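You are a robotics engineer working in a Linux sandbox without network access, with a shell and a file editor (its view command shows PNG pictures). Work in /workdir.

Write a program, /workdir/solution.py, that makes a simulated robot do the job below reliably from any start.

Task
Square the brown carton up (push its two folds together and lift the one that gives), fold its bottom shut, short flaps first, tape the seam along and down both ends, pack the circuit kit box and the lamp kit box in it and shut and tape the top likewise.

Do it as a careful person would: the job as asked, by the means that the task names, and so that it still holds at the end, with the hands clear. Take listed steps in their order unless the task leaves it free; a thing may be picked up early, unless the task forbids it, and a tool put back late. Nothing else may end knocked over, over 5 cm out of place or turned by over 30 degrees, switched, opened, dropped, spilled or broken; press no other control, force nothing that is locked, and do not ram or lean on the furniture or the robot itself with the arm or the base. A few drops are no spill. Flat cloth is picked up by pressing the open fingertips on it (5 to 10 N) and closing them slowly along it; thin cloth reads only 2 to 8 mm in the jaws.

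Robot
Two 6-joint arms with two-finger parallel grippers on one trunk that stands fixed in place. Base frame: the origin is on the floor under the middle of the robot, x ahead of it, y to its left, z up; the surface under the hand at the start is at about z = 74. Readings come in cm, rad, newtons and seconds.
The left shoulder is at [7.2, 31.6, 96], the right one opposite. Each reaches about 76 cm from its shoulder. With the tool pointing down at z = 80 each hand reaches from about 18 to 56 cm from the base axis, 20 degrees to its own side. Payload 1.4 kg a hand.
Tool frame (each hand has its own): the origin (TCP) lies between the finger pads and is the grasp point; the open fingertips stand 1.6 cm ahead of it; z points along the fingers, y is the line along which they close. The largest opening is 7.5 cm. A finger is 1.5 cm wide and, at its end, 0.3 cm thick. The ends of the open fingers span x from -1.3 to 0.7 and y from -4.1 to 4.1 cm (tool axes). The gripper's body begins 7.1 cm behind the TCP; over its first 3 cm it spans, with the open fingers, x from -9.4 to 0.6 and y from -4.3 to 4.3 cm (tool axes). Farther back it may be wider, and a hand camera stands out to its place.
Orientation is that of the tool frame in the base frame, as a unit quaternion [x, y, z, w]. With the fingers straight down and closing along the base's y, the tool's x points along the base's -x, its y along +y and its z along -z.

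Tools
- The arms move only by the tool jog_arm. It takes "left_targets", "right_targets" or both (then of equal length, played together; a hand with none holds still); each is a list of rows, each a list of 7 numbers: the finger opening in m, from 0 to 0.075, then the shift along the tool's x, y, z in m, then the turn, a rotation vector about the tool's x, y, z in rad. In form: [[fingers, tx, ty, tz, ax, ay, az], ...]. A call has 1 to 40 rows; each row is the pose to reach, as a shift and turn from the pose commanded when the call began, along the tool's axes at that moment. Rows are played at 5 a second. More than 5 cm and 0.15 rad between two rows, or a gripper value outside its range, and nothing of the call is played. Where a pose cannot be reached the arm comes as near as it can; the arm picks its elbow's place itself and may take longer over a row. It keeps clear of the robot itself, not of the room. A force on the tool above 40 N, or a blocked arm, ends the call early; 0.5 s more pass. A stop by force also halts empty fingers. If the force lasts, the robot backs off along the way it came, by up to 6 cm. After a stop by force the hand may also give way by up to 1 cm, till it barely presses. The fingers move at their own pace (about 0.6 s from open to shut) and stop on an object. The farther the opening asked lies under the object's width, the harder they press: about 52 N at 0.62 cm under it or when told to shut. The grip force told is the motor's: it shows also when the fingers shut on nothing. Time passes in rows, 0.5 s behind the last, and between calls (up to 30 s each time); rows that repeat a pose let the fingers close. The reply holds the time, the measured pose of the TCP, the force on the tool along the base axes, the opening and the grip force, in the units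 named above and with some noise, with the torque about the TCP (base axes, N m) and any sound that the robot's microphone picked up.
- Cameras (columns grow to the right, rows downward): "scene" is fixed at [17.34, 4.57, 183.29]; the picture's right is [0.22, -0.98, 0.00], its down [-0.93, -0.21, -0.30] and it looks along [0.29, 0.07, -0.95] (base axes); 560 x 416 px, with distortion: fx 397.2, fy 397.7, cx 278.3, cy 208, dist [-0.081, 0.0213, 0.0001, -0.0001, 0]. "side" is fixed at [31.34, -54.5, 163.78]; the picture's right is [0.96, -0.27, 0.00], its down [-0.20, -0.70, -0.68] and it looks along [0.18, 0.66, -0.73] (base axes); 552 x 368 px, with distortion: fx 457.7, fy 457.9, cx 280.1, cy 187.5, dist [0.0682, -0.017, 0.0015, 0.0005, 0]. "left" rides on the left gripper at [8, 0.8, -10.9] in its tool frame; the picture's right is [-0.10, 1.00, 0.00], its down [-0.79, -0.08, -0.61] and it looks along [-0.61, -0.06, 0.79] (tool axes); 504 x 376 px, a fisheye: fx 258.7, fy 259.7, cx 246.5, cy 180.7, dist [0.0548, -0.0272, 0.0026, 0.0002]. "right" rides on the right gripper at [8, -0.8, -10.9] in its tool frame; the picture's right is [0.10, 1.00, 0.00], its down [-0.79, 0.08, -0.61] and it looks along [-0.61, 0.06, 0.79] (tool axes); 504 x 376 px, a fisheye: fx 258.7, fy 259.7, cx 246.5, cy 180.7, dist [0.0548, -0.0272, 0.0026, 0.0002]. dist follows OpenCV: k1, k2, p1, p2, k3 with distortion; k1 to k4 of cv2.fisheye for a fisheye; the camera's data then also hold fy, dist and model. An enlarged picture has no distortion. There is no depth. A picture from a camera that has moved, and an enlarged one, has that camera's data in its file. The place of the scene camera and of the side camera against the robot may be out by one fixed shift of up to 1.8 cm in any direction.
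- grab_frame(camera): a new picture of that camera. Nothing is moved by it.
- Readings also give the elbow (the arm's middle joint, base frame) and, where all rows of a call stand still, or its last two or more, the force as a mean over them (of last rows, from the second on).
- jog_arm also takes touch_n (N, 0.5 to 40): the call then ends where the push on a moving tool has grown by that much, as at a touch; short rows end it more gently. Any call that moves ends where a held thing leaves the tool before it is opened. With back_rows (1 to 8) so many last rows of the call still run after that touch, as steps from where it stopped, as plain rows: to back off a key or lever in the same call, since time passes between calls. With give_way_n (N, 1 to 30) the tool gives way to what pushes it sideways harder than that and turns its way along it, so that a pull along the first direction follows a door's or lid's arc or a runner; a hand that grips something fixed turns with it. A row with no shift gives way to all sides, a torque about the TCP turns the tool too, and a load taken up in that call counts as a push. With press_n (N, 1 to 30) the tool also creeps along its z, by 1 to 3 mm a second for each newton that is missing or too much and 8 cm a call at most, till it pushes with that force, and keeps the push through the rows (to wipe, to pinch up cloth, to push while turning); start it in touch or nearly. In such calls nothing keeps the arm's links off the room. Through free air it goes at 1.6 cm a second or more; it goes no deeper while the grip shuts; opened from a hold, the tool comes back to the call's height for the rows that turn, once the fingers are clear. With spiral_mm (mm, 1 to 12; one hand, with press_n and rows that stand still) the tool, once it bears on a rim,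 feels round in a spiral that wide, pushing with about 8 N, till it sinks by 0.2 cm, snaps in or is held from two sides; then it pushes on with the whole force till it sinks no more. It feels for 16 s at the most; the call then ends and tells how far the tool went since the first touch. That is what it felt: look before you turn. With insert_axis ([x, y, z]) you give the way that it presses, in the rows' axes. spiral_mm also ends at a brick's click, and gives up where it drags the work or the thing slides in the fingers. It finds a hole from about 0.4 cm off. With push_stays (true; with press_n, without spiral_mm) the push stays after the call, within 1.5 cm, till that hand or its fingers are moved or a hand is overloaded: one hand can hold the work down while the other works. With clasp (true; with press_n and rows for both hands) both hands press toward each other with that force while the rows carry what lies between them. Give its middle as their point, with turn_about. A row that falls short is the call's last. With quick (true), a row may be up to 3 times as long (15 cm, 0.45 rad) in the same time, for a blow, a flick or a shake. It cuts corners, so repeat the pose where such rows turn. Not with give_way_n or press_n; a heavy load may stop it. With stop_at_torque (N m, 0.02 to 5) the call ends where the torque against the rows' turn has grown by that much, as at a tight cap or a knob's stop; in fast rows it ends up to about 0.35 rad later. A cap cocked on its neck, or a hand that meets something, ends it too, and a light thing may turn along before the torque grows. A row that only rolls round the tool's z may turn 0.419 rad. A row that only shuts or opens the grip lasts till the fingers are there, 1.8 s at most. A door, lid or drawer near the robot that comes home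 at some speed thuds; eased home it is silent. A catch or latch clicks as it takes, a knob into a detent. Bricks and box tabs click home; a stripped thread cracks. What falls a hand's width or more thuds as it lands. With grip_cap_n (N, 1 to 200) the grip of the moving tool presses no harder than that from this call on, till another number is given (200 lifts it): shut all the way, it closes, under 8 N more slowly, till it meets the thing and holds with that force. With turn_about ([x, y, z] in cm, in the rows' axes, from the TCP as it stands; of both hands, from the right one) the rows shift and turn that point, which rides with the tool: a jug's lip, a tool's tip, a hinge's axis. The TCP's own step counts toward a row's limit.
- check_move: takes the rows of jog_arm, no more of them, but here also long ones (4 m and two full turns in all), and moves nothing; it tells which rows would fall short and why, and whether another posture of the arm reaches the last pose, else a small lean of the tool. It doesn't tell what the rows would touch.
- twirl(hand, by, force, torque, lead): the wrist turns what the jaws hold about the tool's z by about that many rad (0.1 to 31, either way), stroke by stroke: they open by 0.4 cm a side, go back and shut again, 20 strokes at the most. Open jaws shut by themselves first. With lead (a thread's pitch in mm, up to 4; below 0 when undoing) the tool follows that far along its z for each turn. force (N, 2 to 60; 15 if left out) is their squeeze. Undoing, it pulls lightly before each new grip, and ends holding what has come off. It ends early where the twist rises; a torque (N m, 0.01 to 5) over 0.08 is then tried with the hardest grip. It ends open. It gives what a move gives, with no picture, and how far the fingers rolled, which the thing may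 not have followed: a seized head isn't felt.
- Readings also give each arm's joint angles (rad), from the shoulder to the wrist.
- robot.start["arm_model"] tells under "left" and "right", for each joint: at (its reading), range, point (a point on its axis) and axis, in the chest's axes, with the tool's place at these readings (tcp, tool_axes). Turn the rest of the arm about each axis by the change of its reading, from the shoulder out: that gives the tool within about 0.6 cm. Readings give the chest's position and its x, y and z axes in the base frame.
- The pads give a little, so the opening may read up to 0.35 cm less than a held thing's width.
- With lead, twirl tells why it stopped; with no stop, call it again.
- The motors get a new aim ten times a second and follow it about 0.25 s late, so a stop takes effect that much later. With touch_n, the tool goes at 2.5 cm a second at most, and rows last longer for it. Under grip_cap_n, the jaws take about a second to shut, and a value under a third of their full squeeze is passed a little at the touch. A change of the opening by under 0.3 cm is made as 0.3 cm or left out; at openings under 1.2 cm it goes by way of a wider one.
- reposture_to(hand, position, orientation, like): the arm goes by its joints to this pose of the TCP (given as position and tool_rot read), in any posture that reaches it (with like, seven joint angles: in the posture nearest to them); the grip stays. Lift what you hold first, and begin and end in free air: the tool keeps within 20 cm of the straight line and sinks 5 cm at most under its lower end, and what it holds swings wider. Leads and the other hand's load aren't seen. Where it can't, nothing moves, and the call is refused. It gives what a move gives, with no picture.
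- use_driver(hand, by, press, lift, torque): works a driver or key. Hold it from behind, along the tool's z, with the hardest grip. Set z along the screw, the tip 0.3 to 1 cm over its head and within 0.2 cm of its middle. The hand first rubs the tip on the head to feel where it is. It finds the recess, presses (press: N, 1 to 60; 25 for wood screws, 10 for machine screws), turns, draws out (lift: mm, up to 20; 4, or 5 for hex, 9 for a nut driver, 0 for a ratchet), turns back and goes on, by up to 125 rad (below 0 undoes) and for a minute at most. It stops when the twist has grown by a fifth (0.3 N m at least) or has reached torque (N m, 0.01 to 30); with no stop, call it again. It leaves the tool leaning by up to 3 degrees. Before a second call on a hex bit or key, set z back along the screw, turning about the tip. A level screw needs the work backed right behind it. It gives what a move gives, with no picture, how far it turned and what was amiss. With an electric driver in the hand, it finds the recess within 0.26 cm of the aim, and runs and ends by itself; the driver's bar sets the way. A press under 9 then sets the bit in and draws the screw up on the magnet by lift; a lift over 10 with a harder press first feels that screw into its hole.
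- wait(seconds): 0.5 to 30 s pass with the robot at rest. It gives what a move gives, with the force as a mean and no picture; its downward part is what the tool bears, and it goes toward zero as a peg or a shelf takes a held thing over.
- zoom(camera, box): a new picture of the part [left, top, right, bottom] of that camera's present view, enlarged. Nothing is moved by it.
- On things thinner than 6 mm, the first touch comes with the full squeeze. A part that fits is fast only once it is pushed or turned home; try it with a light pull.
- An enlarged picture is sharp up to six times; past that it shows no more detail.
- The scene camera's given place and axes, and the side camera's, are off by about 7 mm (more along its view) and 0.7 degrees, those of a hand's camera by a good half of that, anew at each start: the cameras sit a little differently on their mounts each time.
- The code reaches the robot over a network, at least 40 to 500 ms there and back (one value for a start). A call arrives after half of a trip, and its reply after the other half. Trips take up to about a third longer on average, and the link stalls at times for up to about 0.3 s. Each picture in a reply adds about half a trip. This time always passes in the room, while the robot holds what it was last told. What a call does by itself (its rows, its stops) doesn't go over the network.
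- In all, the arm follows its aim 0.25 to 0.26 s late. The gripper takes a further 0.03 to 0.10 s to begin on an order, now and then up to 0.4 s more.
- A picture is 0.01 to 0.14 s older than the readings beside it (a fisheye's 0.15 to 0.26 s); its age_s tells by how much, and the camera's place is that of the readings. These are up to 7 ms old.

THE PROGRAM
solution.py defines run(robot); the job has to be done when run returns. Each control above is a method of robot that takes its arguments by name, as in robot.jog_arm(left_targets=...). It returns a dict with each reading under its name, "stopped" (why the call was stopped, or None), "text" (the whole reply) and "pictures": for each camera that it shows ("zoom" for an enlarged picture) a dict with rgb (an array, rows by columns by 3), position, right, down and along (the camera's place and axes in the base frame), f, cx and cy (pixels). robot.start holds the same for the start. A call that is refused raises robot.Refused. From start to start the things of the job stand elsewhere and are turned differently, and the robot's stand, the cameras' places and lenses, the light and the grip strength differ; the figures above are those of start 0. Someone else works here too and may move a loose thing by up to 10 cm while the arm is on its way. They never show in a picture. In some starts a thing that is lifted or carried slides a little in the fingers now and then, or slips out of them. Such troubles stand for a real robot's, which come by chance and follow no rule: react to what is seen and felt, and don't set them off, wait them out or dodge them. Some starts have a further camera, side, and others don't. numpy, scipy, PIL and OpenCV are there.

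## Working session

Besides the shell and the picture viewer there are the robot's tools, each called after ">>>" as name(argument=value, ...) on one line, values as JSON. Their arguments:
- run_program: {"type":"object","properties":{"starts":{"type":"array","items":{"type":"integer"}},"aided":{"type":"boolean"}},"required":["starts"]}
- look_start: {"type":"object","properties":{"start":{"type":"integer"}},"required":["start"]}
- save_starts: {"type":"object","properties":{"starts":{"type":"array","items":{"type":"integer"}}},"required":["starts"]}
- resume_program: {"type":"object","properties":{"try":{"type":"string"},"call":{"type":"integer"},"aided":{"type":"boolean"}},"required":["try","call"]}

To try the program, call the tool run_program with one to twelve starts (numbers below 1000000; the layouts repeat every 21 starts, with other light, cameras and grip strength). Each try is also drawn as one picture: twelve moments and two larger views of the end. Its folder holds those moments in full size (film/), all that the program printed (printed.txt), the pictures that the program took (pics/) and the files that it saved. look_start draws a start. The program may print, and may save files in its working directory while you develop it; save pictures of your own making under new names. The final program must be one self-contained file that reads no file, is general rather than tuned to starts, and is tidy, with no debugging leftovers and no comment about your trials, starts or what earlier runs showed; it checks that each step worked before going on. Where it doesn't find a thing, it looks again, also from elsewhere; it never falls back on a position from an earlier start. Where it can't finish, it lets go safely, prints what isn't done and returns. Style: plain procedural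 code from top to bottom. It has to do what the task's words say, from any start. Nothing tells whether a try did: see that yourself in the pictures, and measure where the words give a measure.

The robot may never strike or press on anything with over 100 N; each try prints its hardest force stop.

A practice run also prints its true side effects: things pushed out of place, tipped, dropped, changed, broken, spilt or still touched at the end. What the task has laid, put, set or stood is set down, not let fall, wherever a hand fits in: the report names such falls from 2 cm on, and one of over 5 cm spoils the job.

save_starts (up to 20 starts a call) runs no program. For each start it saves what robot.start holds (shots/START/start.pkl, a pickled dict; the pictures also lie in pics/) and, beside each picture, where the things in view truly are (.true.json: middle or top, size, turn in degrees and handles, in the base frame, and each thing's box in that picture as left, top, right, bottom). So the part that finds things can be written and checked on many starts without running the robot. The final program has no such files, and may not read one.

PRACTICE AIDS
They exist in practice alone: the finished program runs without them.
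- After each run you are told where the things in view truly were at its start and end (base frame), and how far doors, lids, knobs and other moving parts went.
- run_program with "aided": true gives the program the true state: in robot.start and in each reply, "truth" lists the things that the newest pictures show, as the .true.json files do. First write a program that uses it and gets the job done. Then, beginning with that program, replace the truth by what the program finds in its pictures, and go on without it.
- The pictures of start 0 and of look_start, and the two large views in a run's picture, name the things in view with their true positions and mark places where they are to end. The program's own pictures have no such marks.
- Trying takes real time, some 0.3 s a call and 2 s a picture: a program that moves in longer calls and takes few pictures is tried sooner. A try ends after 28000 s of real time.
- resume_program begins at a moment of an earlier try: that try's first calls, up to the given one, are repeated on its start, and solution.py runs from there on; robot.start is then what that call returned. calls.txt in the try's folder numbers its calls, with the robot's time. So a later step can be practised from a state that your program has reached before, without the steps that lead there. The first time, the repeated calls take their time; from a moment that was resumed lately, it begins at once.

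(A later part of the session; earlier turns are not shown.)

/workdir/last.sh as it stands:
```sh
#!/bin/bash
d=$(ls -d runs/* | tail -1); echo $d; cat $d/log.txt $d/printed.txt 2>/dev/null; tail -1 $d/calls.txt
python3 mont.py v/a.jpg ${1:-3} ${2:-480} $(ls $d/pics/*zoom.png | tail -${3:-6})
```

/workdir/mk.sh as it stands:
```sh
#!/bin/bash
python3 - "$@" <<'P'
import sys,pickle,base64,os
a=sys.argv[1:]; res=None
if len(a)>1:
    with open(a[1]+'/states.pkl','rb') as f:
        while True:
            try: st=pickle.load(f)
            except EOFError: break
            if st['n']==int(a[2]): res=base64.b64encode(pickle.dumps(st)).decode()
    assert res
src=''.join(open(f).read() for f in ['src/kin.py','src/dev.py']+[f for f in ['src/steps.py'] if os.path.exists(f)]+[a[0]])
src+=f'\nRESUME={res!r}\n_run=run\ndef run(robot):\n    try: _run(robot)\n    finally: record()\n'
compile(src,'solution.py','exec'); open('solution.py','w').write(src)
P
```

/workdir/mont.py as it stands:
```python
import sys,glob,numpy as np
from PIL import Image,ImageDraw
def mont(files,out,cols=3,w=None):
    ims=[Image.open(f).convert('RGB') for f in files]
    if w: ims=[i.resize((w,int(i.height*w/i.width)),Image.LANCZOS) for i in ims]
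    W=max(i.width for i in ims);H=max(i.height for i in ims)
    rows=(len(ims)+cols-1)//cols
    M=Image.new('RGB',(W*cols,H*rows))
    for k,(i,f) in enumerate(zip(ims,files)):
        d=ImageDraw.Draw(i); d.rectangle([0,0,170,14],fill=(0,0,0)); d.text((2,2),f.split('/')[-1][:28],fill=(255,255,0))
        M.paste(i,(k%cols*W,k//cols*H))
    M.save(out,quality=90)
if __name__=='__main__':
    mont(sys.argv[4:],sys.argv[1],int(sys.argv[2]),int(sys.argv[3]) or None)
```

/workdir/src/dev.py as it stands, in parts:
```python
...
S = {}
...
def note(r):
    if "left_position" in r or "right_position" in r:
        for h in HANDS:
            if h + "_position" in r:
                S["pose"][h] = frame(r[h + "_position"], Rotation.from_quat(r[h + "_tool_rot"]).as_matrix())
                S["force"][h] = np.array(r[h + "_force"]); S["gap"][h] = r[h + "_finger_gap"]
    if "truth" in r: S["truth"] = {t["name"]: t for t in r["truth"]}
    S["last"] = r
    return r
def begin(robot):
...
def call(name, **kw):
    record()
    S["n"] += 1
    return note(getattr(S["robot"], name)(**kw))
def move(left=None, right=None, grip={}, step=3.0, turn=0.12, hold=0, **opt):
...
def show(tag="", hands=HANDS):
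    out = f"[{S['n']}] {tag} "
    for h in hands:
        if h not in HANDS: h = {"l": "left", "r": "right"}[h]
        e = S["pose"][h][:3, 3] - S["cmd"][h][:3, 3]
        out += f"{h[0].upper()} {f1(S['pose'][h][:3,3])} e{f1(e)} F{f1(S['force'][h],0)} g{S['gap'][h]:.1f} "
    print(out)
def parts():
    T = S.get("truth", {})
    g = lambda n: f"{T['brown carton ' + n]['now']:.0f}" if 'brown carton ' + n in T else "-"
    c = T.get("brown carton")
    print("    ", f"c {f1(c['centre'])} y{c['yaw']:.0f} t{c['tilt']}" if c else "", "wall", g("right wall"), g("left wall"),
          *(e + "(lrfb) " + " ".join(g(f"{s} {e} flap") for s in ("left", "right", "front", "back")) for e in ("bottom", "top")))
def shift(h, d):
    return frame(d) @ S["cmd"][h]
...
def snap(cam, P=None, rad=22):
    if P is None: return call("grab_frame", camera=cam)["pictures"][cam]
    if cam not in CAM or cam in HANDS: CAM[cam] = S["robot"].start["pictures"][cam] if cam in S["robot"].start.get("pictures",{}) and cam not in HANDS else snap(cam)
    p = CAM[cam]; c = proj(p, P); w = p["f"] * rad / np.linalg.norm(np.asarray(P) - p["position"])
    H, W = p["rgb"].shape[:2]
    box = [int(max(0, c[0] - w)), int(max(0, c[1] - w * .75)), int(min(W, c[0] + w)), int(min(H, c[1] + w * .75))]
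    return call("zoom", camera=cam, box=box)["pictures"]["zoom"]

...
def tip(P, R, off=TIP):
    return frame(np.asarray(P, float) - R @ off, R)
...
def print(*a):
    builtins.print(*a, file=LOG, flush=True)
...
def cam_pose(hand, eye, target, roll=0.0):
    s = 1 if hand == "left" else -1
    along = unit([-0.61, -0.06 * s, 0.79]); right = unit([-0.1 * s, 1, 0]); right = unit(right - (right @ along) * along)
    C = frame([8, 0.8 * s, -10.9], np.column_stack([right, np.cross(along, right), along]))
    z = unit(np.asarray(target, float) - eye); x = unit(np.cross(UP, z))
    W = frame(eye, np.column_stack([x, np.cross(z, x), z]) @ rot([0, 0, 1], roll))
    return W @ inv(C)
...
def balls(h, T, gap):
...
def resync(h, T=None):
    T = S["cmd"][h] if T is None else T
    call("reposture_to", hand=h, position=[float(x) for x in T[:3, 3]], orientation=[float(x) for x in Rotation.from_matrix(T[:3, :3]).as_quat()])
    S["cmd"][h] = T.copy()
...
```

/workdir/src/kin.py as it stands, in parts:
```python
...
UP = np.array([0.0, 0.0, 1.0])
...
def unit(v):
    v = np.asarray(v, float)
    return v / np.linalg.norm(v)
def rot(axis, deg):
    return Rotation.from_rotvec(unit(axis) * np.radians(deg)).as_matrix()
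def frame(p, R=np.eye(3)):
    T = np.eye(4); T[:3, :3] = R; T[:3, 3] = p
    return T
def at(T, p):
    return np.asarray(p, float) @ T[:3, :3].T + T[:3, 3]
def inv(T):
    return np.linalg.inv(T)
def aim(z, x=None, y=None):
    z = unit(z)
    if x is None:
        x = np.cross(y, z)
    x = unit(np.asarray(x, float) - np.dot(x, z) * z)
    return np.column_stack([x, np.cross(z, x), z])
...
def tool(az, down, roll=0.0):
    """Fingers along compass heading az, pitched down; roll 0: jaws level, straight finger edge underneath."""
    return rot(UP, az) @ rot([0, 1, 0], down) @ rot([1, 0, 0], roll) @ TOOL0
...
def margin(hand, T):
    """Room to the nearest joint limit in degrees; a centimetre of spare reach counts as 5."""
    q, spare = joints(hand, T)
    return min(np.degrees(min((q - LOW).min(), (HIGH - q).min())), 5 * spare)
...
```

View /workdir/v/a.jpg

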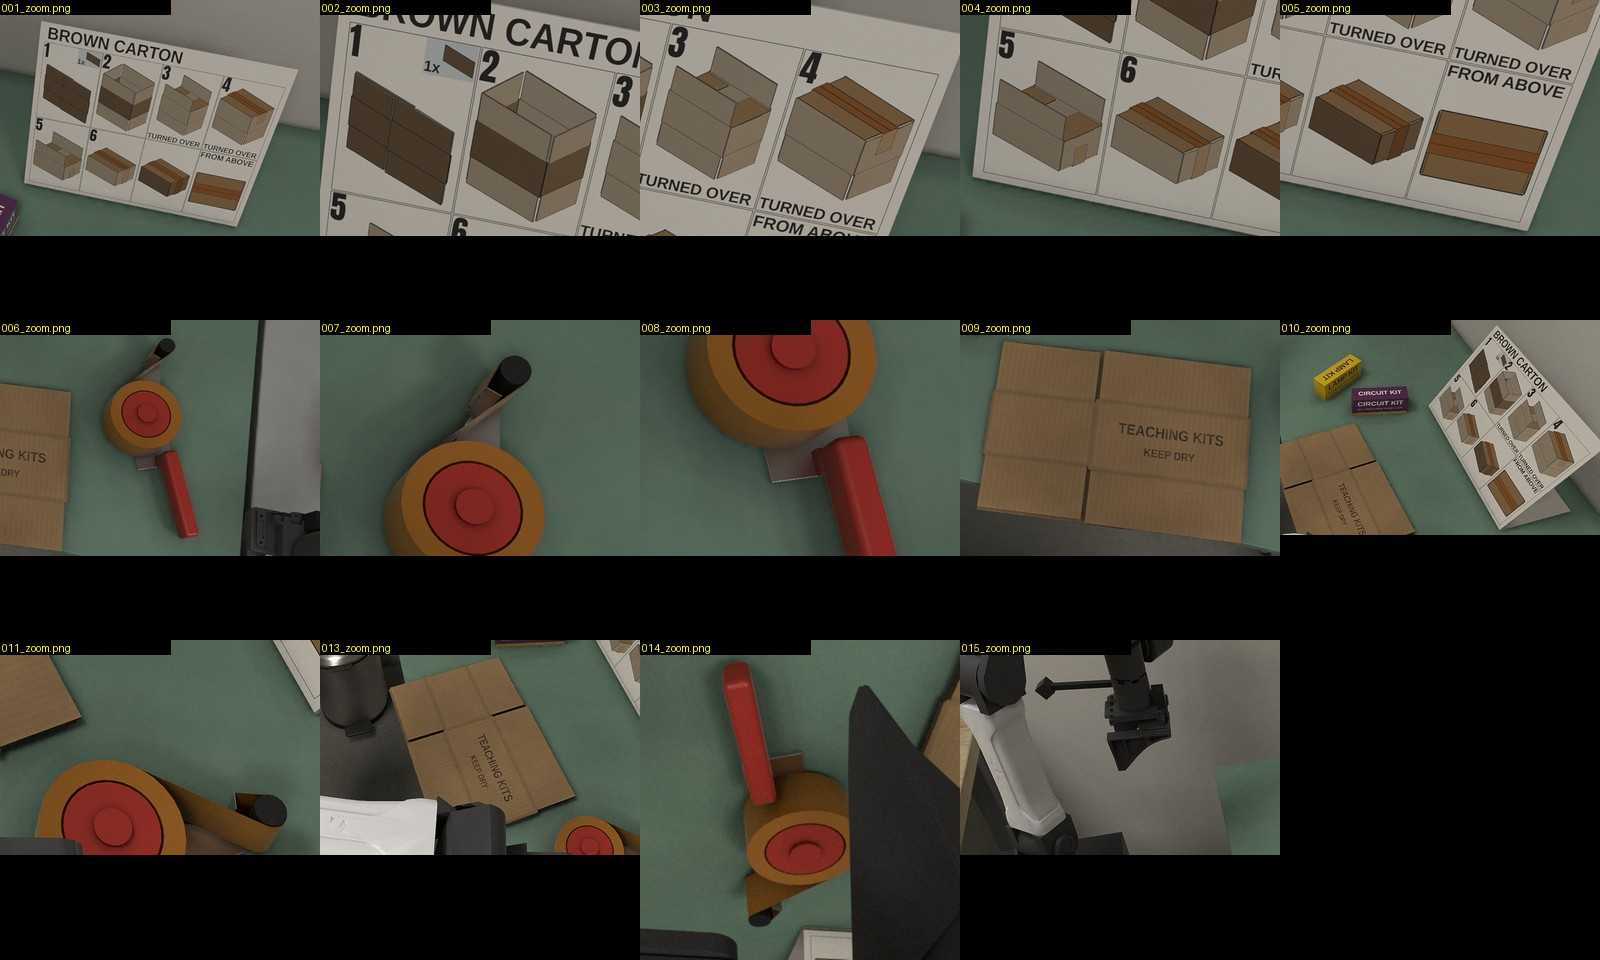

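View /workdir/v/b.jpg

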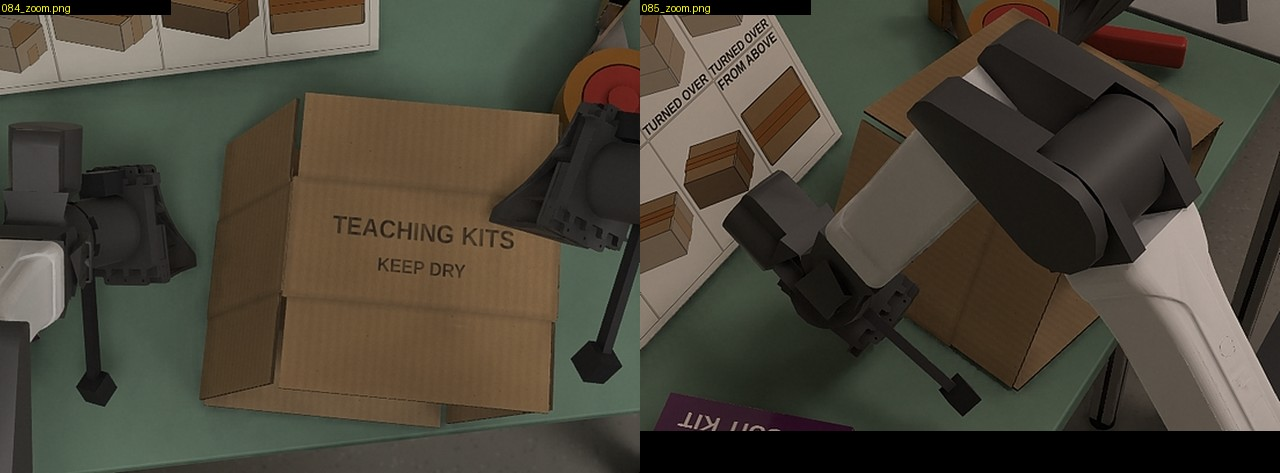

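```bash
cd /workdir && cat > e8.py <<'E'
def gunframe():
    g=S['truth']['red tape gun']; return frame(g['centre'],rot(UP,g['yaw']))
def run(robot):
    begin(robot); G=gunframe(); print(S['truth']['red tape gun'])
    for eye,tg in (([11,0,24],[11,0,0]),([-3,0,32],[-3,0,0]),([-2,13,14],[12,0,0])):
        best=None
        for roll in range(0,360,15):
            T=cam_pose('right',at(G,eye)+[-.01,0,0],at(G,tg),roll); m=margin('right',T)
            if balls('right',T,7.5)[:,2].min()>84 and (best is None or m>best[0]): best=(m,T,roll)
        print(best[0],best[2])
        resync('right',best[1]); call('wait',seconds=.6); snap('right',at(G,tg),6 if tg[0]>0 else 18)
E
./mk.sh e8.py
```

```text
(no output)
```

>>> run_program(starts=[9], aided=true)

```text
start 9: the program crashed; ended at 6 s after 8 calls; force stops 0; side effects: none; picture: runs/017_start9/film.png
truly, at the start (base frame, cm): brown carton middle [42.0, -0.5, 74.2], turned -90.0 degrees; circuit kit box middle [49.9, 18.2, 77.2], turned 165.0 degrees; brown carton inside top [37.5, -0.5, 81.8], turned -90.0 degrees; lamp kit box middle [42.0, 35.9, 77.2], turned -128.0 degrees; brown carton back bottom flap middle [33.1, -15.5, 75.1], turned to 0.0 degrees (shut 90.0, open 0.0); brown carton front bottom flap middle [33.1, -0.5, 74.2], turned to 0.0 degrees (shut 90.0, open 0.0); brown carton left bottom flap middle [33.5, 3.0, 74.8], turned to 0.0 degrees (shut 90.0, open 0.0); brown carton back wall middle [42.0, -15.5, 75.1], turned to 178.0 degrees (shut 90.0, open 0.0); brown carton left wall middle [42.0, 3.0, 74.8], turned to 2.0 degrees (shut 90.0, open 0.0); brown carton right wall middle [42.0, -19.0, 74.4], turned to 2.0 degrees (shut 90.0, open 0.0); brown carton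 back top flap middle [50.9, -15.5, 75.1], turned to 0.0 degrees (shut 90.0, open 0.0); brown carton front top flap middle [50.9, -0.5, 74.2], turned to 0.0 degrees (shut 90.0, open 0.0); brown carton left top flap middle [50.5, 3.0, 74.8], turned to 0.0 degrees (shut 90.0, open 0.0); red tape gun middle [45.4, -39.6, 76.9], turned 10.0 degrees
truly, at the end (base frame, cm): brown carton middle [42.0, -0.5, 74.2], turned -90.0 degrees; circuit kit box middle [49.9, 18.2, 77.2], turned 165.0 degrees; brown carton inside top [37.5, -0.5, 81.8], turned -90.0 degrees; lamp kit box middle [42.0, 35.9, 77.2], turned -128.0 degrees; red tape gun middle [45.4, -39.6, 76.9], turned 10.0 degrees; brown carton right wall middle [42.0, -19.0, 74.4], turned to 2.0 degrees (shut 90.0, open 0.0); brown carton right bottom flap middle [33.5, -19.0, 74.4], turned to -0.0 degrees (shut 90.0, open 0.0); brown carton left bottom flap middle [33.5, 3.0, 74.8], turned to 0.0 degrees (shut 90.0, open 0.0); brown carton back wall middle [42.0, -15.5, 75.1], turned to 178.0 degrees (shut 90.0, open 0.0); brown carton back top flap middle [50.9, -15.5, 75.1], turned to 0.0 degrees (shut 90.0, open 0.0); brown carton left wall middle [42.0, 3.0, 74.8], turned to 2.0 degrees (shut 90.0, open 0.0); brown carton back bottom flap middle [33.1, -15.5, 75.1], turned to 0.0 degrees (shut 90.0, open 0.0); brown carton front bottom flap middle [33.1, -0.5, 74.2], turned to 0.0 degrees (shut 90.0, open 0.0); brown carton left top flap middle [50.5, 3.0, 74.8], turned to 0.0 degrees (shut 90.0, open 0.0); scrap tray middle [51.5, -73.0, 75.5], turned -90.0 degrees; brown carton front top flap middle [50.9, -0.5, 74.2], turned to 0.0 degrees (shut 90.0, open 0.0)
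truly, parts that move: brown carton back bottom flap turns from 90 (shut) to 0 (open) degrees: 0 at the start, 0 to 0 on the way, 0 at the end; brown carton front bottom flap turns from 90 (shut) to 0 (open) degrees: 0 at the start, 0 to 0 on the way, 0 at the end; brown carton left bottom flap turns from 90 (shut) to 0 (open) degrees: 0 at the start, 0 to 0 on the way, 0 at the end; brown carton back wall turns from 90 (shut) to 0 (open) degrees: 178 at the start, 178 to 178 on the way, 178 at the end; brown carton left wall turns from 90 (shut) to 0 (open) degrees: 2 at the start, 2 to 2 on the way, 2 at the end; brown carton right wall turns from 90 (shut) to 0 (open) degrees: 2 at the start, 2 to 2 on the way, 2 at the end; brown carton back top flap turns from 90 (shut) to 0 (open) degrees: 0 at the start, 0 to 0 on the way, 0 at the end; brown carton front top flap turns from 90 (shut) to 0 (open) degrees: 0 at the start, 0 to 0 on the way, 0 at the end
Traceback (most recent call last):
  File "solution.py", line 248, in run
    try: _run(robot)
         ~~~~^^^^^^^
  File "solution.py", line 242, in run
    print(best[0],best[2])
          ~~~~^^^
TypeError: 'NoneType' object is not subscriptable
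```

```bash
cd /workdir && cat > rect.py <<'E'
# rect.py out pic.png x y yaw z half_x half_y [px/cm] : metric top view at height z with grid
import sys,json,numpy as np,cv2
def rect(pic,x,y,yaw,z,hx,hy,s=30,x0=0):
    j=json.load(open(pic[:-4]+'.json')); im=cv2.imread(pic)
    a=np.radians(yaw); ex=np.array([np.cos(a),np.sin(a),0]); ey=np.array([-np.sin(a),np.cos(a),0])
    U,V=np.meshgrid(np.arange(-hx,hx,1/s)+x0,-np.arange(-hy,hy,1/s))
    P=np.array([x,y,z])+U[...,None]*ex+V[...,None]*ey-j['position']
    w=P@j['along']; out=cv2.remap(im,(j['cx']+j['f']*(P@j['right'])/w).astype('f4'),(j['cy']+j['f']*(P@j['down'])/w).astype('f4'),cv2.INTER_CUBIC)
    out=cv2.convertScaleAbs(out,alpha=1.6)
    for u in range(int(x0-hx),int(x0+hx)+1):
        for v in range(-int(hy),int(hy)+1):
            c=(int((u-x0+hx)*s),int((hy-v)*s)); cv2.circle(out,c,2 if u%5==0 and v%5==0 else 1,(255,255,0) if u%5==0 or v%5==0 else (255,255,255),-1)
            if u%5==0 and v%5==0: cv2.putText(out,f'{u},{v}',(c[0]+3,c[1]-3),0,.4,(0,255,255),1)
    return out
if __name__=='__main__':
    cv2.imwrite(sys.argv[1],rect(sys.argv[2],*map(float,sys.argv[3:])))
E
cat runs/017_start9/log.txt; ls runs/017_start9/pics; cat runs/017_start9/pics/*zoom.json | head -40 | tr -d '\n ' | cut -c1-400; echo
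python3 rect.py v/a.jpg $(ls runs/017_start9/pics/*zoom.png | sed -n 2p) 45.4 -39.6 10 79.3 18 9 32; python3 rect.py v/b.jpg $(ls runs/017_start9/pics/*zoom.png | sed -n 1p) 45.4 -39.6 10 79.3 6 5 70 11
```

```text
{'name': 'red tape gun', 'centre': [45.4, -39.6, 76.9], 'size': [30.7, 12.5, 5.8], 'yaw': 10.0, 'tilt': 0, 'foot_top_z': [74.0, 79.8], 'handles': [[36.5, -42.9, 76.9]]}
22.84248449237062 255
23.314745043083143 270
000_left.json
000_left.png
000_right.json
000_right.png
000_scene.json
000_scene.png
000_side.json
000_side.png
003_right.json
003_right.png
004_zoom.json
004_zoom.png
008_right.json
008_right.png
009_zoom.json
009_zoom.png
{"position":[56.13,-37.76,101.01],"right":[-0.9666,-0.2566,-0.0049],"down":[-0.2566,0.9665,0.0074],"along":[0.0028,0.0083,-0.9999],"f":989.6,"cx":254.0,"cy":260.5,"age_s":0.191}{"position":[42.74,-40.11,108.73],"right":[-1.0,-0.0054,0.0076],"down":[-0.0053,1.0,0.0072],"along":[-0.0076,0.0071,-0.9999],"f":377.9,"cx":251.8,"cy":256.1,"age_s":0.2}
```

View /workdir/v/a.jpg

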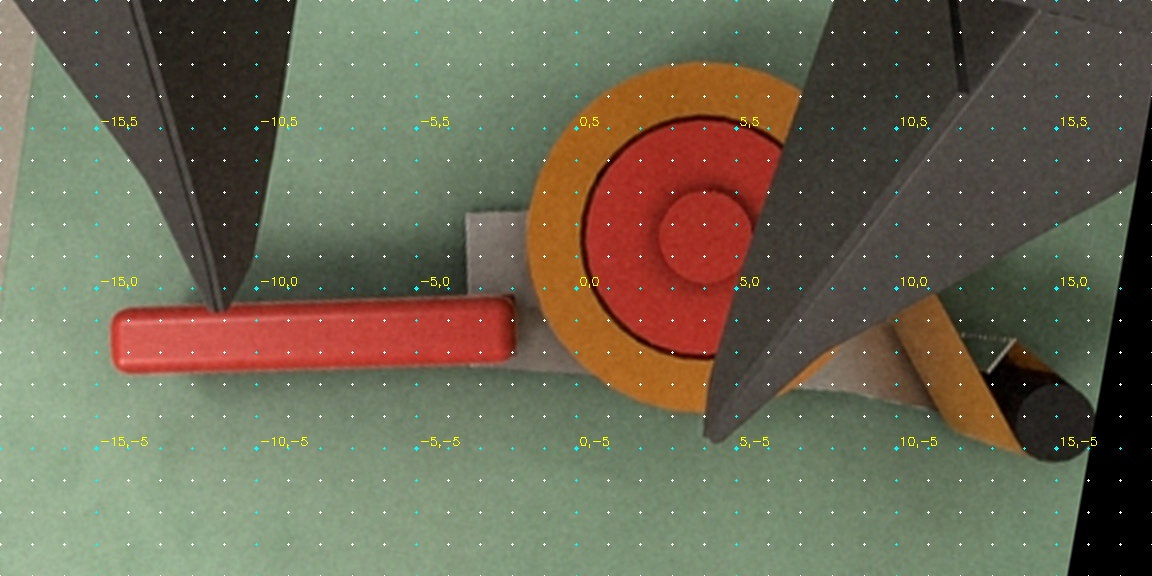

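View /workdir/v/b.jpg

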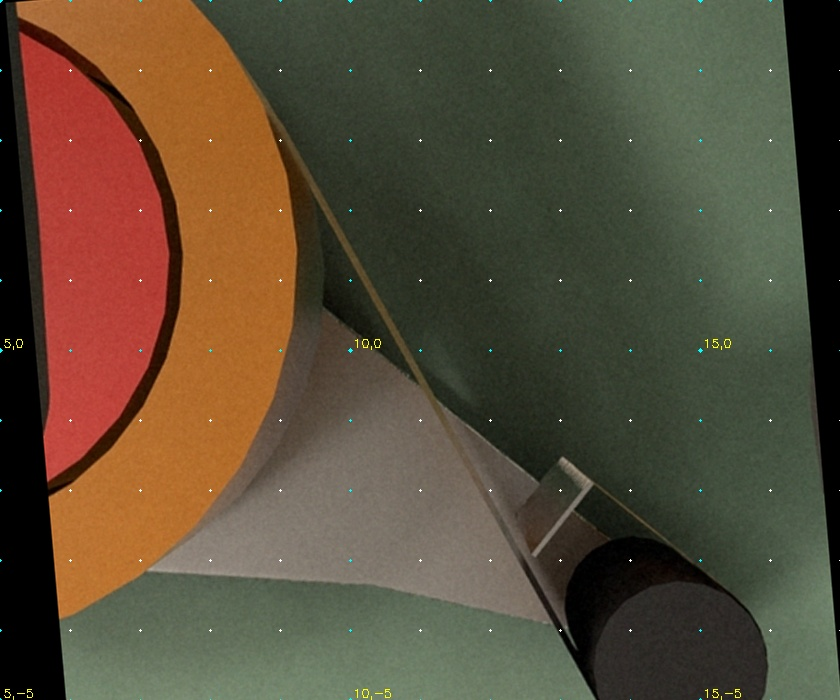

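```bash
cd /workdir
cat >> src/dev.py <<'E'
def carton():
    c=S['truth']['brown carton']; return frame(c['centre'],rot(UP,c['yaw']))
def ang(n): return S['truth']['brown carton '+n]['now']
def handgap(L,R,gl=0,gr=0):
    A,B=balls('left',L,gl),balls('right',R,gr)
    return (np.linalg.norm(A[:,None,:3]-B[None,:,:3],axis=2)-A[:,None,3]-B[None,:,3]).min()
E
cat > e9.py <<'E'
def run(robot):
    begin(robot); snap('scene'); C=carton(); u,v=C[:3,0],C[:3,1]; w=np.radians(ang('right wall')); e=u*np.cos(w)+UP*np.sin(w)
    move(left=shift('left',[0,4,12]),right=shift('right',[0,-3,8]))
    P=C[:3,3]-11*u+7*e-9*v; R=aim(unit(v*np.cos(.5)-e*np.sin(.5)),x=-e)
    move(left=frame(P-v*9+UP*14,R),grip={'left':4}); move(left=frame(P-v*7,R)); move(left=frame(P,R),step=1.5); move(grip={'left':0},hold=3); show('pinch'); parts()
    H=C[:3,3]+15*e+4*u-5.05*v; RR=tool(5,15,-90)
    def pt(a,r=6): a=np.radians(a); return tip(H+r*(-v*np.cos(a)-UP*np.sin(a))+.5*(-v*np.sin(a)+UP*np.cos(a)),RR)
    print(handgap(S['cmd']['left'],pt(90)),margin('right',pt(90)),margin('right',pt(-20)))
    move(right=frame(UP*6)@pt(-20)); move(right=pt(-15))
    for top in (30,60,90,90,120,150):
        move(right=[pt(a) for a in range(-10,top+1,10)],hold=2); show(f'to {top}','r'); parts()
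        if top in(90,150): snap('scene',[42,0,80],24)
        move(right=[pt(a,6 if a>top-70 else 9) for a in range(top,-11,-10)],hold=2); parts()
        a=ang('back bottom flap'); call('wait',seconds=4); print('   rest',a,ang('back bottom flap'))
        move(right=[pt(-20,9),pt(-15)])
    snap('scene',[42,0,80],24); snap('left')
E
./mk.sh e9.py runs/016_start2 66
```

```text
(no output)
```

>>> resume_program(try="runs/016_start2", call=66, aided=true)

```text
start 2: the program ran to its end; ended at 181 s after 37 calls; force stops 0; side effects: carton back bottom is still touched; picture: runs/018_start2/film.png
truly, at the start (base frame, cm): brown carton middle [48.0, 4.7, 74.2], turned -104.0 degrees; circuit kit box middle [49.1, 32.3, 77.2], turned 18.0 degrees; brown carton inside top [43.6, 5.8, 81.8], turned -104.0 degrees; lamp kit box middle [45.8, 46.6, 77.2], turned -130.0 degrees; red tape gun middle [54.0, -29.7, 76.9], turned 16.0 degrees; brown carton right bottom flap middle [35.2, -11.1, 74.4], turned to -0.0 degrees (shut 90.0, open 0.0); brown carton right wall middle [43.4, -13.2, 74.4], turned to 2.0 degrees (shut 90.0, open 0.0); brown carton back bottom flap middle [35.7, -7.6, 75.1], turned to 0.0 degrees (shut 90.0, open 0.0); brown carton back wall middle [44.3, -9.8, 75.1], turned to 178.0 degrees (shut 90.0, open 0.0); brown carton back top flap middle [52.9, -12.0, 75.1], turned to 0.0 degrees (shut 90.0, open 0.0); scrap tray middle [56.5, -63.0, 75.5], turned -90.0 degrees
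truly, at the end (base frame, cm): brown carton middle [50.6, 2.6, 74.2], turned -102.0 degrees; circuit kit box middle [49.1, 32.3, 77.2], turned 18.0 degrees; brown carton inside top [46.3, 3.6, 81.8], turned -102.0 degrees; lamp kit box middle [45.8, 46.6, 77.2], turned -130.0 degrees; brown carton back bottom flap middle [39.2, -8.1, 82.2], turned to 1.6 degrees (shut 90.0, open 0.0); brown carton right bottom flap middle [38.6, -12.7, 78.1], turned to -0.0 degrees (shut 90.0, open 0.0); brown carton back wall middle [47.9, -9.9, 82.3], turned to 149.0 degrees (shut 90.0, open 0.0); brown carton right wall middle [46.9, -14.5, 78.1], turned to 31.0 degrees (shut 90.0, open 0.0); brown carton left bottom flap middle [43.3, 9.0, 78.4], turned to 0.0 degrees (shut 90.0, open 0.0); brown carton back top flap middle [56.6, -11.8, 82.3], turned to 0.0 degrees (shut 90.0, open 0.0); brown carton right top flap middle [55.2, -16.3, 78.1], turned to -0.0 degrees (shut 90.0, open 0.0); brown carton front bottom flap middle [42.0, 4.5, 74.2], turned to 0.2 degrees (shut 90.0, open 0.0); brown carton left wall middle [51.6, 7.2, 78.4], turned to 31.0 degrees (shut 90.0, open 0.0); brown carton front top flap middle [59.3, 0.7, 74.2], turned to 0.9 degrees (shut 90.0, open 0.0); red tape gun middle [54.0, -30.1, 76.9], turned 17.0 degrees; brown carton left top flap middle [59.9, 5.4, 78.4], turned to 0.0 degrees (shut 90.0, open 0.0)
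truly, parts that move: brown carton right bottom flap turns from 90 (shut) to 0 (open) degrees: -0 at the start, -0 to -0 on the way, -0 at the end; brown carton right wall turns from 90 (shut) to 0 (open) degrees: 2 at the start, 2 to 125.7 on the way, 31 at the end; brown carton back bottom flap turns from 90 (shut) to 0 (open) degrees: 0 at the start, 0 to 1.9 on the way, 1.6 at the end; brown carton back wall turns from 90 (shut) to 0 (open) degrees: 178 at the start, 54.3 to 178 on the way, 149 at the end; brown carton back top flap turns from 90 (shut) to 0 (open) degrees: 0 at the start, 0 to 0 on the way, 0 at the end; brown carton left wall turns from 90 (shut) to 0 (open) degrees: 9.9 at the start, 9.9 to 125.7 on the way, 31 at the end; brown carton left bottom flap turns from 90 (shut) to 0 (open) degrees: 0 at the start, 0 to 0 on the way, 0 at the end; brown carton left top flap turns from 90 (shut) to 0 (open) degrees: 0 at the start, 0 to 0 on the way, 0 at the end
```

```bash
cd /workdir && ./last.sh 2 560 4
```

```text
runs/018_start2
[72] pinch L 36.2,10.2,88.6 e-1.2,0.5,8.1 F-3,2,1 g0.0 R 44.0,-15.4,99.4 e0.3,-0.1,-0.7 F1,1,-2 g0.0 
     c 44.6,0.1,74.2 y-102 t0 wall 64 64 bottom(lrfb) 0 -0 0 0 top(lrfb) 0 - - 0
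4.325617640465335 8.979963577297234 21.831601970716317
[75] to 30 R 30.8,-8.9,85.1 e0.2,-0.4,-0.4 F-2,-1,4 g0.0 
     c 46.0,0.9,74.2 y-107 t0 wall 42 42 bottom(lrfb) 0 -0 0 2 top(lrfb) 0 - - 0
     c 46.0,0.9,74.2 y-107 t0 wall 42 42 bottom(lrfb) 0 -0 0 2 top(lrfb) 0 - - 0
   rest 1.6 1.6
[79] to 60 R 30.7,-8.9,85.1 e-1.9,0.0,1.9 F-2,-1,3 g0.0 
     c 46.1,0.9,74.2 y-107 t0 wall 42 42 bottom(lrfb) 0 -0 0 2 top(lrfb) 0 - - 0
     c 46.1,0.9,74.2 y-107 t0 wall 42 42 bottom(lrfb) 0 -0 0 2 top(lrfb) 0 - - 0
   rest 1.6 1.6
[83] to 90 R 30.7,-8.9,85.1 e-4.8,0.6,3.0 F-2,-0,3 g0.0 
     c 46.1,0.9,74.2 y-107 t0 wall 42 42 bottom(lrfb) 0 -0 0 2 top(lrfb) 0 - - 0
     c 46.1,0.9,74.2 y-107 t0 wall 42 42 bottom(lrfb) 0 -0 0 2 top(lrfb) 0 -0 1 0
   rest 1.6 1.6
[88] to 90 R 33.6,-9.6,84.4 e-1.9,-0.0,2.3 F-1,-2,5 g0.0 
     c 46.3,1.0,74.2 y-107 t0 wall 39 39 bottom(lrfb) 0 -0 0 2 top(lrfb) 0 -0 1 0
     c 46.3,1.0,74.2 y-107 t0 wall 39 39 bottom(lrfb) 0 -0 0 2 top(lrfb) 0 -0 1 0
   rest 1.6 1.6
[93] to 120 R 36.2,-10.1,83.2 e-2.2,0.1,0.6 F-1,-1,4 g0.0 
     c 47.3,1.1,74.2 y-109 t0 wall 33 33 bottom(lrfb) 0 -0 0 2 top(lrfb) 0 -0 1 0
     c 47.5,0.9,74.2 y-110 t0 wall 32 32 bottom(lrfb) 0 -0 0 2 top(lrfb) 0 -0 1 0
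   rest 1.8 1.8
[97] to 150 R 38.9,-10.8,82.9 e-1.9,-0.1,-1.8 F-1,-1,5 g0.0 
     c 49.0,1.8,74.2 y-107 t0 wall 31 31 bottom(lrfb) 0 -0 0 2 top(lrfb) 0 -0 1 0
     c 49.1,1.8,74.2 y-107 t0 wall 31 31 bottom(lrfb) 0 -0 0 2 top(lrfb) 0 -0 1 0
   rest 1.7 1.7
103 181.3 s grab_frame
```

```bash
cd /workdir && python3 mont.py v/a.jpg 2 640 $(ls runs/018_start2/pics/*zoom.png | tail -1) shots/2/pics/000_side.png shots/15/pics/000_side.png shots/14/pics/000_side.png
```

```text
(no output)
```

View /workdir/v/a.jpg

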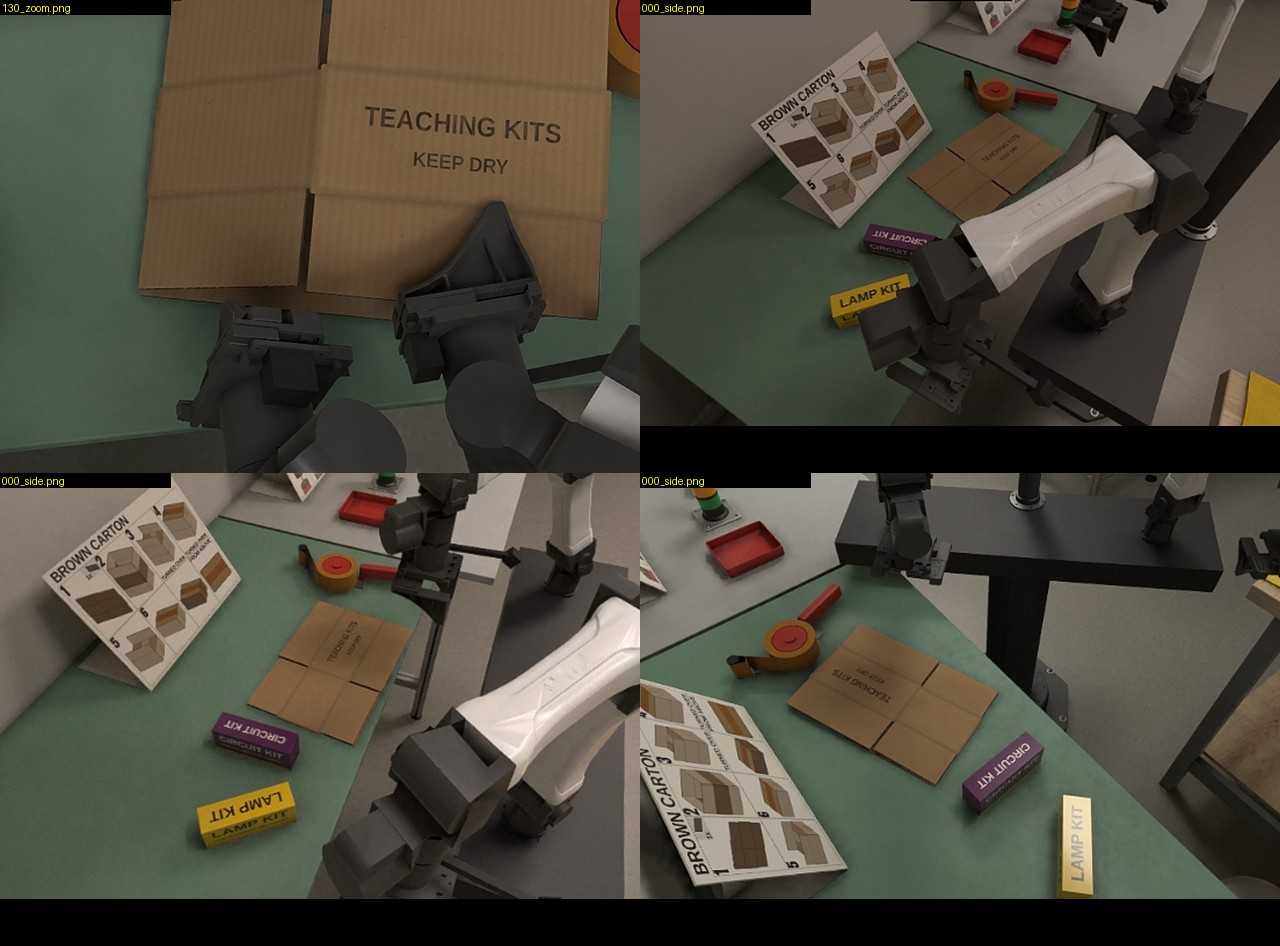

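```bash
cd /workdir && cat >> src/dev.py <<'E'
def check(h,Ts):
    rows=[]
    for T in Ts:
        D=inv(S['cmd'][h])@T; rows.append([float(x) for x in [S['grip'][h]/100]+list(D[:3,3]/100)+list(Rotation.from_matrix(D[:3,:3]).as_rotvec())])
    return S['robot'].check_move(**{h+'_targets':rows})
E
cat > e10.py <<'E'
def run(robot):
    begin(robot)
    for az,dn,ro,y,z in ((0,15,-90,-9,84),(0,45,0,-9,80),(45,45,0,-5,80),(0,90,0,-5,80),(0,0,90,-5,84),(90,45,0,0,80)):
        Ts=[frame([45,y,z+10],tool(az,dn,ro))]+[frame([x,y,z],tool(az,dn,ro)) for x in range(44,14,-1)]
        r=check('right',Ts); print((az,dn,ro,y,z),[k for k in r if k!='text'][:6],r['text'][:420]); print('   ',[round(margin('right',T)) for T in Ts[1::3]])
E
./mk.sh e10.py
```

```text
(no output)
```

>>> run_program(starts=[2], aided=true)

```text
start 2: the program ran to its end; ended at 1 s after 6 calls; force stops 0; side effects: none; picture: runs/019_start2/film.png
truly, at the start (base frame, cm): brown carton middle [48.0, 4.7, 74.2], turned -104.0 degrees; circuit kit box middle [49.1, 32.3, 77.2], turned 18.0 degrees; brown carton inside top [43.6, 5.8, 81.8], turned -104.0 degrees; lamp kit box middle [45.8, 46.6, 77.2], turned -130.0 degrees; red tape gun middle [54.0, -29.7, 76.9], turned 16.0 degrees; brown carton right bottom flap middle [35.2, -11.1, 74.4], turned to -0.0 degrees (shut 90.0, open 0.0); brown carton right wall middle [43.4, -13.2, 74.4], turned to 2.0 degrees (shut 90.0, open 0.0); brown carton back bottom flap middle [35.7, -7.6, 75.1], turned to 0.0 degrees (shut 90.0, open 0.0); brown carton back wall middle [44.3, -9.8, 75.1], turned to 178.0 degrees (shut 90.0, open 0.0); brown carton back top flap middle [52.9, -12.0, 75.1], turned to 0.0 degrees (shut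 90.0, open 0.0); scrap tray middle [56.5, -63.0, 75.5], turned -90.0 degrees
truly, at the end (base frame, cm): brown carton middle [48.0, 4.7, 74.2], turned -104.0 degrees; circuit kit box middle [49.1, 32.3, 77.2], turned 18.0 degrees; brown carton inside top [43.6, 5.8, 81.8], turned -104.0 degrees; lamp kit box middle [45.8, 46.6, 77.2], turned -130.0 degrees; red tape gun middle [54.0, -29.7, 76.9], turned 16.0 degrees; brown carton right bottom flap middle [35.2, -11.1, 74.4], turned to -0.0 degrees (shut 90.0, open 0.0); brown carton right wall middle [43.4, -13.2, 74.4], turned to 2.0 degrees (shut 90.0, open 0.0); brown carton back bottom flap middle [35.7, -7.6, 75.1], turned to 0.0 degrees (shut 90.0, open 0.0); brown carton back wall middle [44.3, -9.8, 75.1], turned to 178.0 degrees (shut 90.0, open 0.0); brown carton back top flap middle [52.9, -12.0, 75.1], turned to 0.0 degrees (shut 90.0, open 0.0); scrap tray middle [56.5, -63.0, 75.5], turned -90.0 degrees
truly, parts that move: brown carton right bottom flap turns from 90 (shut) to 0 (open) degrees: -0 at the start, -0 to -0 on the way, -0 at the end; brown carton right wall turns from 90 (shut) to 0 (open) degrees: 2 at the start, 2 to 2 on the way, 2 at the end; brown carton back bottom flap turns from 90 (shut) to 0 (open) degrees: 0 at the start, 0 to 0 on the way, 0 at the end; brown carton back wall turns from 90 (shut) to 0 (open) degrees: 178 at the start, 178 to 178 on the way, 178 at the end; brown carton back top flap turns from 90 (shut) to 0 (open) degrees: 0 at the start, 0 to 0 on the way, 0 at the end
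```

```bash
cd /workdir && cat $(ls -d runs/* | tail -1)/log.txt
```

```text
(0, 15, -90, -9, 84) ['stopped', 'right hand would fall short', 'truth', 'pictures'] right hand would fall short: row 13, 14, 15, 16, 17, 18, 19, 20, 21, 22, 23, 24, 25, 26, 27, 28, 29, 30, 31 (row 13: the arm would meet the robot's body; short by 1.0 cm and 0.0 rad; no clear posture reaches the last pose from here)
    [22, 21, 22, 24, 24, 19, 15, 13, 14, 17]
(0, 45, 0, -9, 80) ['stopped', 'right hand would fall short', 'truth', 'pictures'] right hand would fall short: row 14, 15, 16, 17, 18, 19, 20, 21, 22, 23, 24, 25, 26, 27, 28, 29, 30, 31 (row 14: the arm would meet the robot's body; short by 0.4 cm and 0.0 rad; no clear posture reaches the last pose from here)
    [52, 46, 40, 35, 31, 28, 26, 24, 24, 25]
(45, 45, 0, -5, 80) ['stopped', 'right hand would fall short', 'truth', 'pictures'] right hand would fall short: row 19, 20, 21, 22, 23, 24, 25, 26, 27, 28, 29, 30, 31 (row 19: the arm would meet the robot's body; short by 0.7 cm and 0.0 rad; no clear posture reaches the last pose from here)
    [53, 46, 40, 34, 28, 23, 19, 15, 13, 11]
(0, 90, 0, -5, 80) ['stopped', 'right hand would fall short', 'truth', 'pictures'] right hand would fall short: row 30, 31 (row 30: the arm would meet the robot's body; short by 1.1 cm and 0.0 rad; no clear posture reaches the last pose from here)
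    [19, 31, 36, 40, 43, 46, 49, 51, 52, 48]
(0, 0, 90, -5, 84) ['stopped', 'right hand would fall short', 'truth', 'pictures'] right hand would fall short: row 2, 3, 4, 5, 6, 7, 8, 9, 10, 11, 12, 13, 14, 15, 16, 17, 18, 19, 20, 21, 22, 23, 24, 25, 26, 27, 28, 29, 30, 31 (row 2: joint 4 at its end (1 is at the shoulder); short by 9.2 cm and 0.017 rad; no clear posture reaches the last pose from here)
    [-22, -27, -32, -37, -41, -45, -47, -48, 4, 3]
(90, 45, 0, 0, 80) ['stopped', 'right hand would fall short', 'truth', 'pictures'] right hand would fall short: row 24, 25, 26, 27, 28, 29, 30, 31 (row 24: the arm would meet the robot's body; short by 0.8 cm and 0.0 rad; no clear posture reaches the last pose from here)
    [50, 51, 52, 53, 47, 41, 35, 30, 25, 21]
```

```bash
cd /workdir
cat > e11.py <<'E'
def run(robot):
    begin(robot); snap('scene'); C=carton(); u=C[:3,0]; parts()
    move(left=shift('left',[0,5,14])); parts()
    R0=S['cmd']['right'].copy(); a0=np.radians(106)
    def P(a): a=np.radians(a); return frame(15*(np.cos(a)-np.cos(a0))*u+(15*(np.sin(a)-np.sin(a0))-.3)*UP)@R0
    for a in (120,135,150,160):
        move(right=P(a),step=1,hold=2); show(f'a{a}','r'); parts()
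    snap('scene',[47,5,80],28)
    for a in (150,135,120,105):
        move(right=frame(UP*(160-a)*.04)@P(a),step=1,hold=2); show(f'a{a}','r'); parts()
    move(right=shift('right',[0,0,6])); parts(); call('wait',seconds=10); parts()
    snap('scene',[47,5,80],28)
E
./mk.sh e11.py runs/016_start2 60
```

```text
(no output)
```

>>> resume_program(try="runs/016_start2", call=60, aided=true)

```text
start 2: the program ran to its end; ended at 129 s after 14 calls; force stops 0; side effects: none; picture: runs/020_start2/film.png
truly, at the start (base frame, cm): brown carton middle [48.0, 4.7, 74.2], turned -104.0 degrees; circuit kit box middle [49.1, 32.3, 77.2], turned 18.0 degrees; brown carton inside top [43.6, 5.8, 81.8], turned -104.0 degrees; lamp kit box middle [45.8, 46.6, 77.2], turned -130.0 degrees; red tape gun middle [54.0, -29.7, 76.9], turned 16.0 degrees; brown carton right bottom flap middle [35.2, -11.1, 74.4], turned to -0.0 degrees (shut 90.0, open 0.0); brown carton right wall middle [43.4, -13.2, 74.4], turned to 2.0 degrees (shut 90.0, open 0.0); brown carton back bottom flap middle [35.7, -7.6, 75.1], turned to 0.0 degrees (shut 90.0, open 0.0); brown carton back wall middle [44.3, -9.8, 75.1], turned to 178.0 degrees (shut 90.0, open 0.0); brown carton back top flap middle [52.9, -12.0, 75.1], turned to 0.0 degrees (shut 90.0, open 0.0); scrap tray middle [56.5, -63.0, 75.5], turned -90.0 degrees
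truly, at the end (base frame, cm): brown carton middle [44.2, -0.6, 74.2], turned -101.0 degrees; circuit kit box middle [49.1, 32.3, 77.2], turned 18.0 degrees; brown carton inside top [39.8, 0.3, 81.8], turned -101.0 degrees; lamp kit box middle [45.8, 46.6, 77.2], turned -130.0 degrees; brown carton back wall middle [44.2, -0.4, 89.5], turned to 89.2 degrees (shut 90.0, open 0.0); brown carton back top flap middle [52.9, -2.2, 89.5], turned to 0.0 degrees (shut 90.0, open 0.0); brown carton left wall middle [46.4, 10.5, 81.9], turned to 90.8 degrees (shut 90.0, open 0.0); brown carton back bottom flap middle [35.5, 1.4, 89.5], turned to 0.0 degrees (shut 90.0, open 0.0); brown carton left bottom flap middle [38.1, 12.1, 81.9], turned to 0.0 degrees (shut 90.0, open 0.0); brown carton left top flap middle [54.7, 8.8, 81.9], turned to 0.0 degrees (shut 90.0, open 0.0); brown carton right wall middle [42.0, -11.5, 81.9], turned to 90.8 degrees (shut 90.0, open 0.0); brown carton right top flap middle [50.3, -13.2, 81.9], turned to -0.0 degrees (shut 90.0, open 0.0); brown carton right bottom flap middle [33.6, -9.8, 81.9], turned to -0.0 degrees (shut 90.0, open 0.0); brown carton front bottom flap middle [35.5, 1.1, 74.2], turned to 0.1 degrees (shut 90.0, open 0.0); carton leaflet middle [76.5, 13.9, 87.3], turned -89.0 degrees; red tape gun middle [54.0, -30.1, 76.9], turned 17.0 degrees
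truly, parts that move: brown carton right bottom flap turns from 90 (shut) to 0 (open) degrees: -0 at the start, -0 to -0 on the way, -0 at the end; brown carton right wall turns from 90 (shut) to 0 (open) degrees: 2 at the start, 2 to 135.1 on the way, 90.8 at the end; brown carton back bottom flap turns from 90 (shut) to 0 (open) degrees: 0 at the start, 0 to 0 on the way, 0 at the end; brown carton back wall turns from 90 (shut) to 0 (open) degrees: 178 at the start, 45 to 178 on the way, 89.2 at the end; brown carton back top flap turns from 90 (shut) to 0 (open) degrees: 0 at the start, 0 to 0 on the way, 0 at the end; brown carton left wall turns from 90 (shut) to 0 (open) degrees: 9.9 at the start, 9.9 to 135.1 on the way, 90.8 at the end; brown carton left bottom flap turns from 90 (shut) to 0 (open) degrees: 0 at the start, 0 to 0 on the way, 0 at the end; brown carton left top flap turns from 90 (shut) to 0 (open) degrees: 0 at the start, 0 to 0 on the way, 0 at the end
```

```bash
cd /workdir && ./last.sh 2 560 2
```

```text
runs/020_start2
     c 44.6,0.1,74.2 y-102 t0 wall 106 106 bottom(lrfb) 0 -0 0 0 top(lrfb) 0 - - 0
     c 44.6,0.1,74.2 y-102 t0 wall 106 106 bottom(lrfb) 0 -0 0 0 top(lrfb) 0 - - 0
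[63] a120 R 46.3,4.9,88.2 e0.2,0.1,-0.2 F-4,-4,3 g0.0 
     c 44.6,0.1,74.2 y-102 t0 wall 121 121 bottom(lrfb) 0 -0 0 0 top(lrfb) 0 - - 0
[64] a135 R 46.9,8.0,85.9 e0.2,0.1,-0.1 F-6,-5,4 g0.0 
     c 44.6,0.2,74.3 y-102 t1 wall 135 135 bottom(lrfb) 0 -0 0 0 top(lrfb) 0 - - 0
[65] a150 R 48.4,11.8,85.2 e1.2,1.6,2.3 F-4,-4,13 g0.0 
     c 44.7,0.6,77.1 y-102 t16 wall 135 135 bottom(lrfb) 0 -0 0 0 top(lrfb) 0 - - 0
[66] a160 R 49.2,13.6,84.4 e1.8,2.3,3.8 F-5,-8,25 g0.0 
     c 44.7,0.5,76.5 y-102 t12 wall 135 135 bottom(lrfb) 0 -0 0 0 top(lrfb) 0 - - 0
[68] a150 R 49.1,12.0,85.3 e1.9,1.8,2.0 F3,3,5 g0.0 
     c 44.7,0.3,75.1 y-102 t5 wall 135 135 bottom(lrfb) 0 -0 0 0 top(lrfb) 0 -0 - 0
[69] a135 R 47.4,8.3,86.6 e0.7,0.5,-0.4 F5,5,-1 g0.0 
     c 44.2,-0.6,74.2 y-101 t0 wall 132 132 bottom(lrfb) 0 -0 0 0 top(lrfb) 0 -0 - 0
[70] a120 R 46.6,4.9,89.2 e0.5,0.1,-0.8 F5,4,0 g0.0 
     c 44.2,-0.6,74.2 y-101 t0 wall 114 114 bottom(lrfb) 0 -0 0 0 top(lrfb) 0 -0 - 0
[71] a105 R 45.7,1.4,91.4 e0.4,0.1,-0.7 F5,4,-1 g0.0 
     c 44.2,-0.6,74.2 y-101 t0 wall 91 91 bottom(lrfb) 0 -0 0 0 top(lrfb) 0 -0 - 0
     c 44.2,-0.6,74.2 y-101 t0 wall 91 91 bottom(lrfb) 0 -0 0 0 top(lrfb) 0 -0 - 0
     c 44.2,-0.6,74.2 y-101 t0 wall 91 91 bottom(lrfb) 0 -0 0 0 top(lrfb) 0 -0 - 0
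74 128.4 s zoom
```

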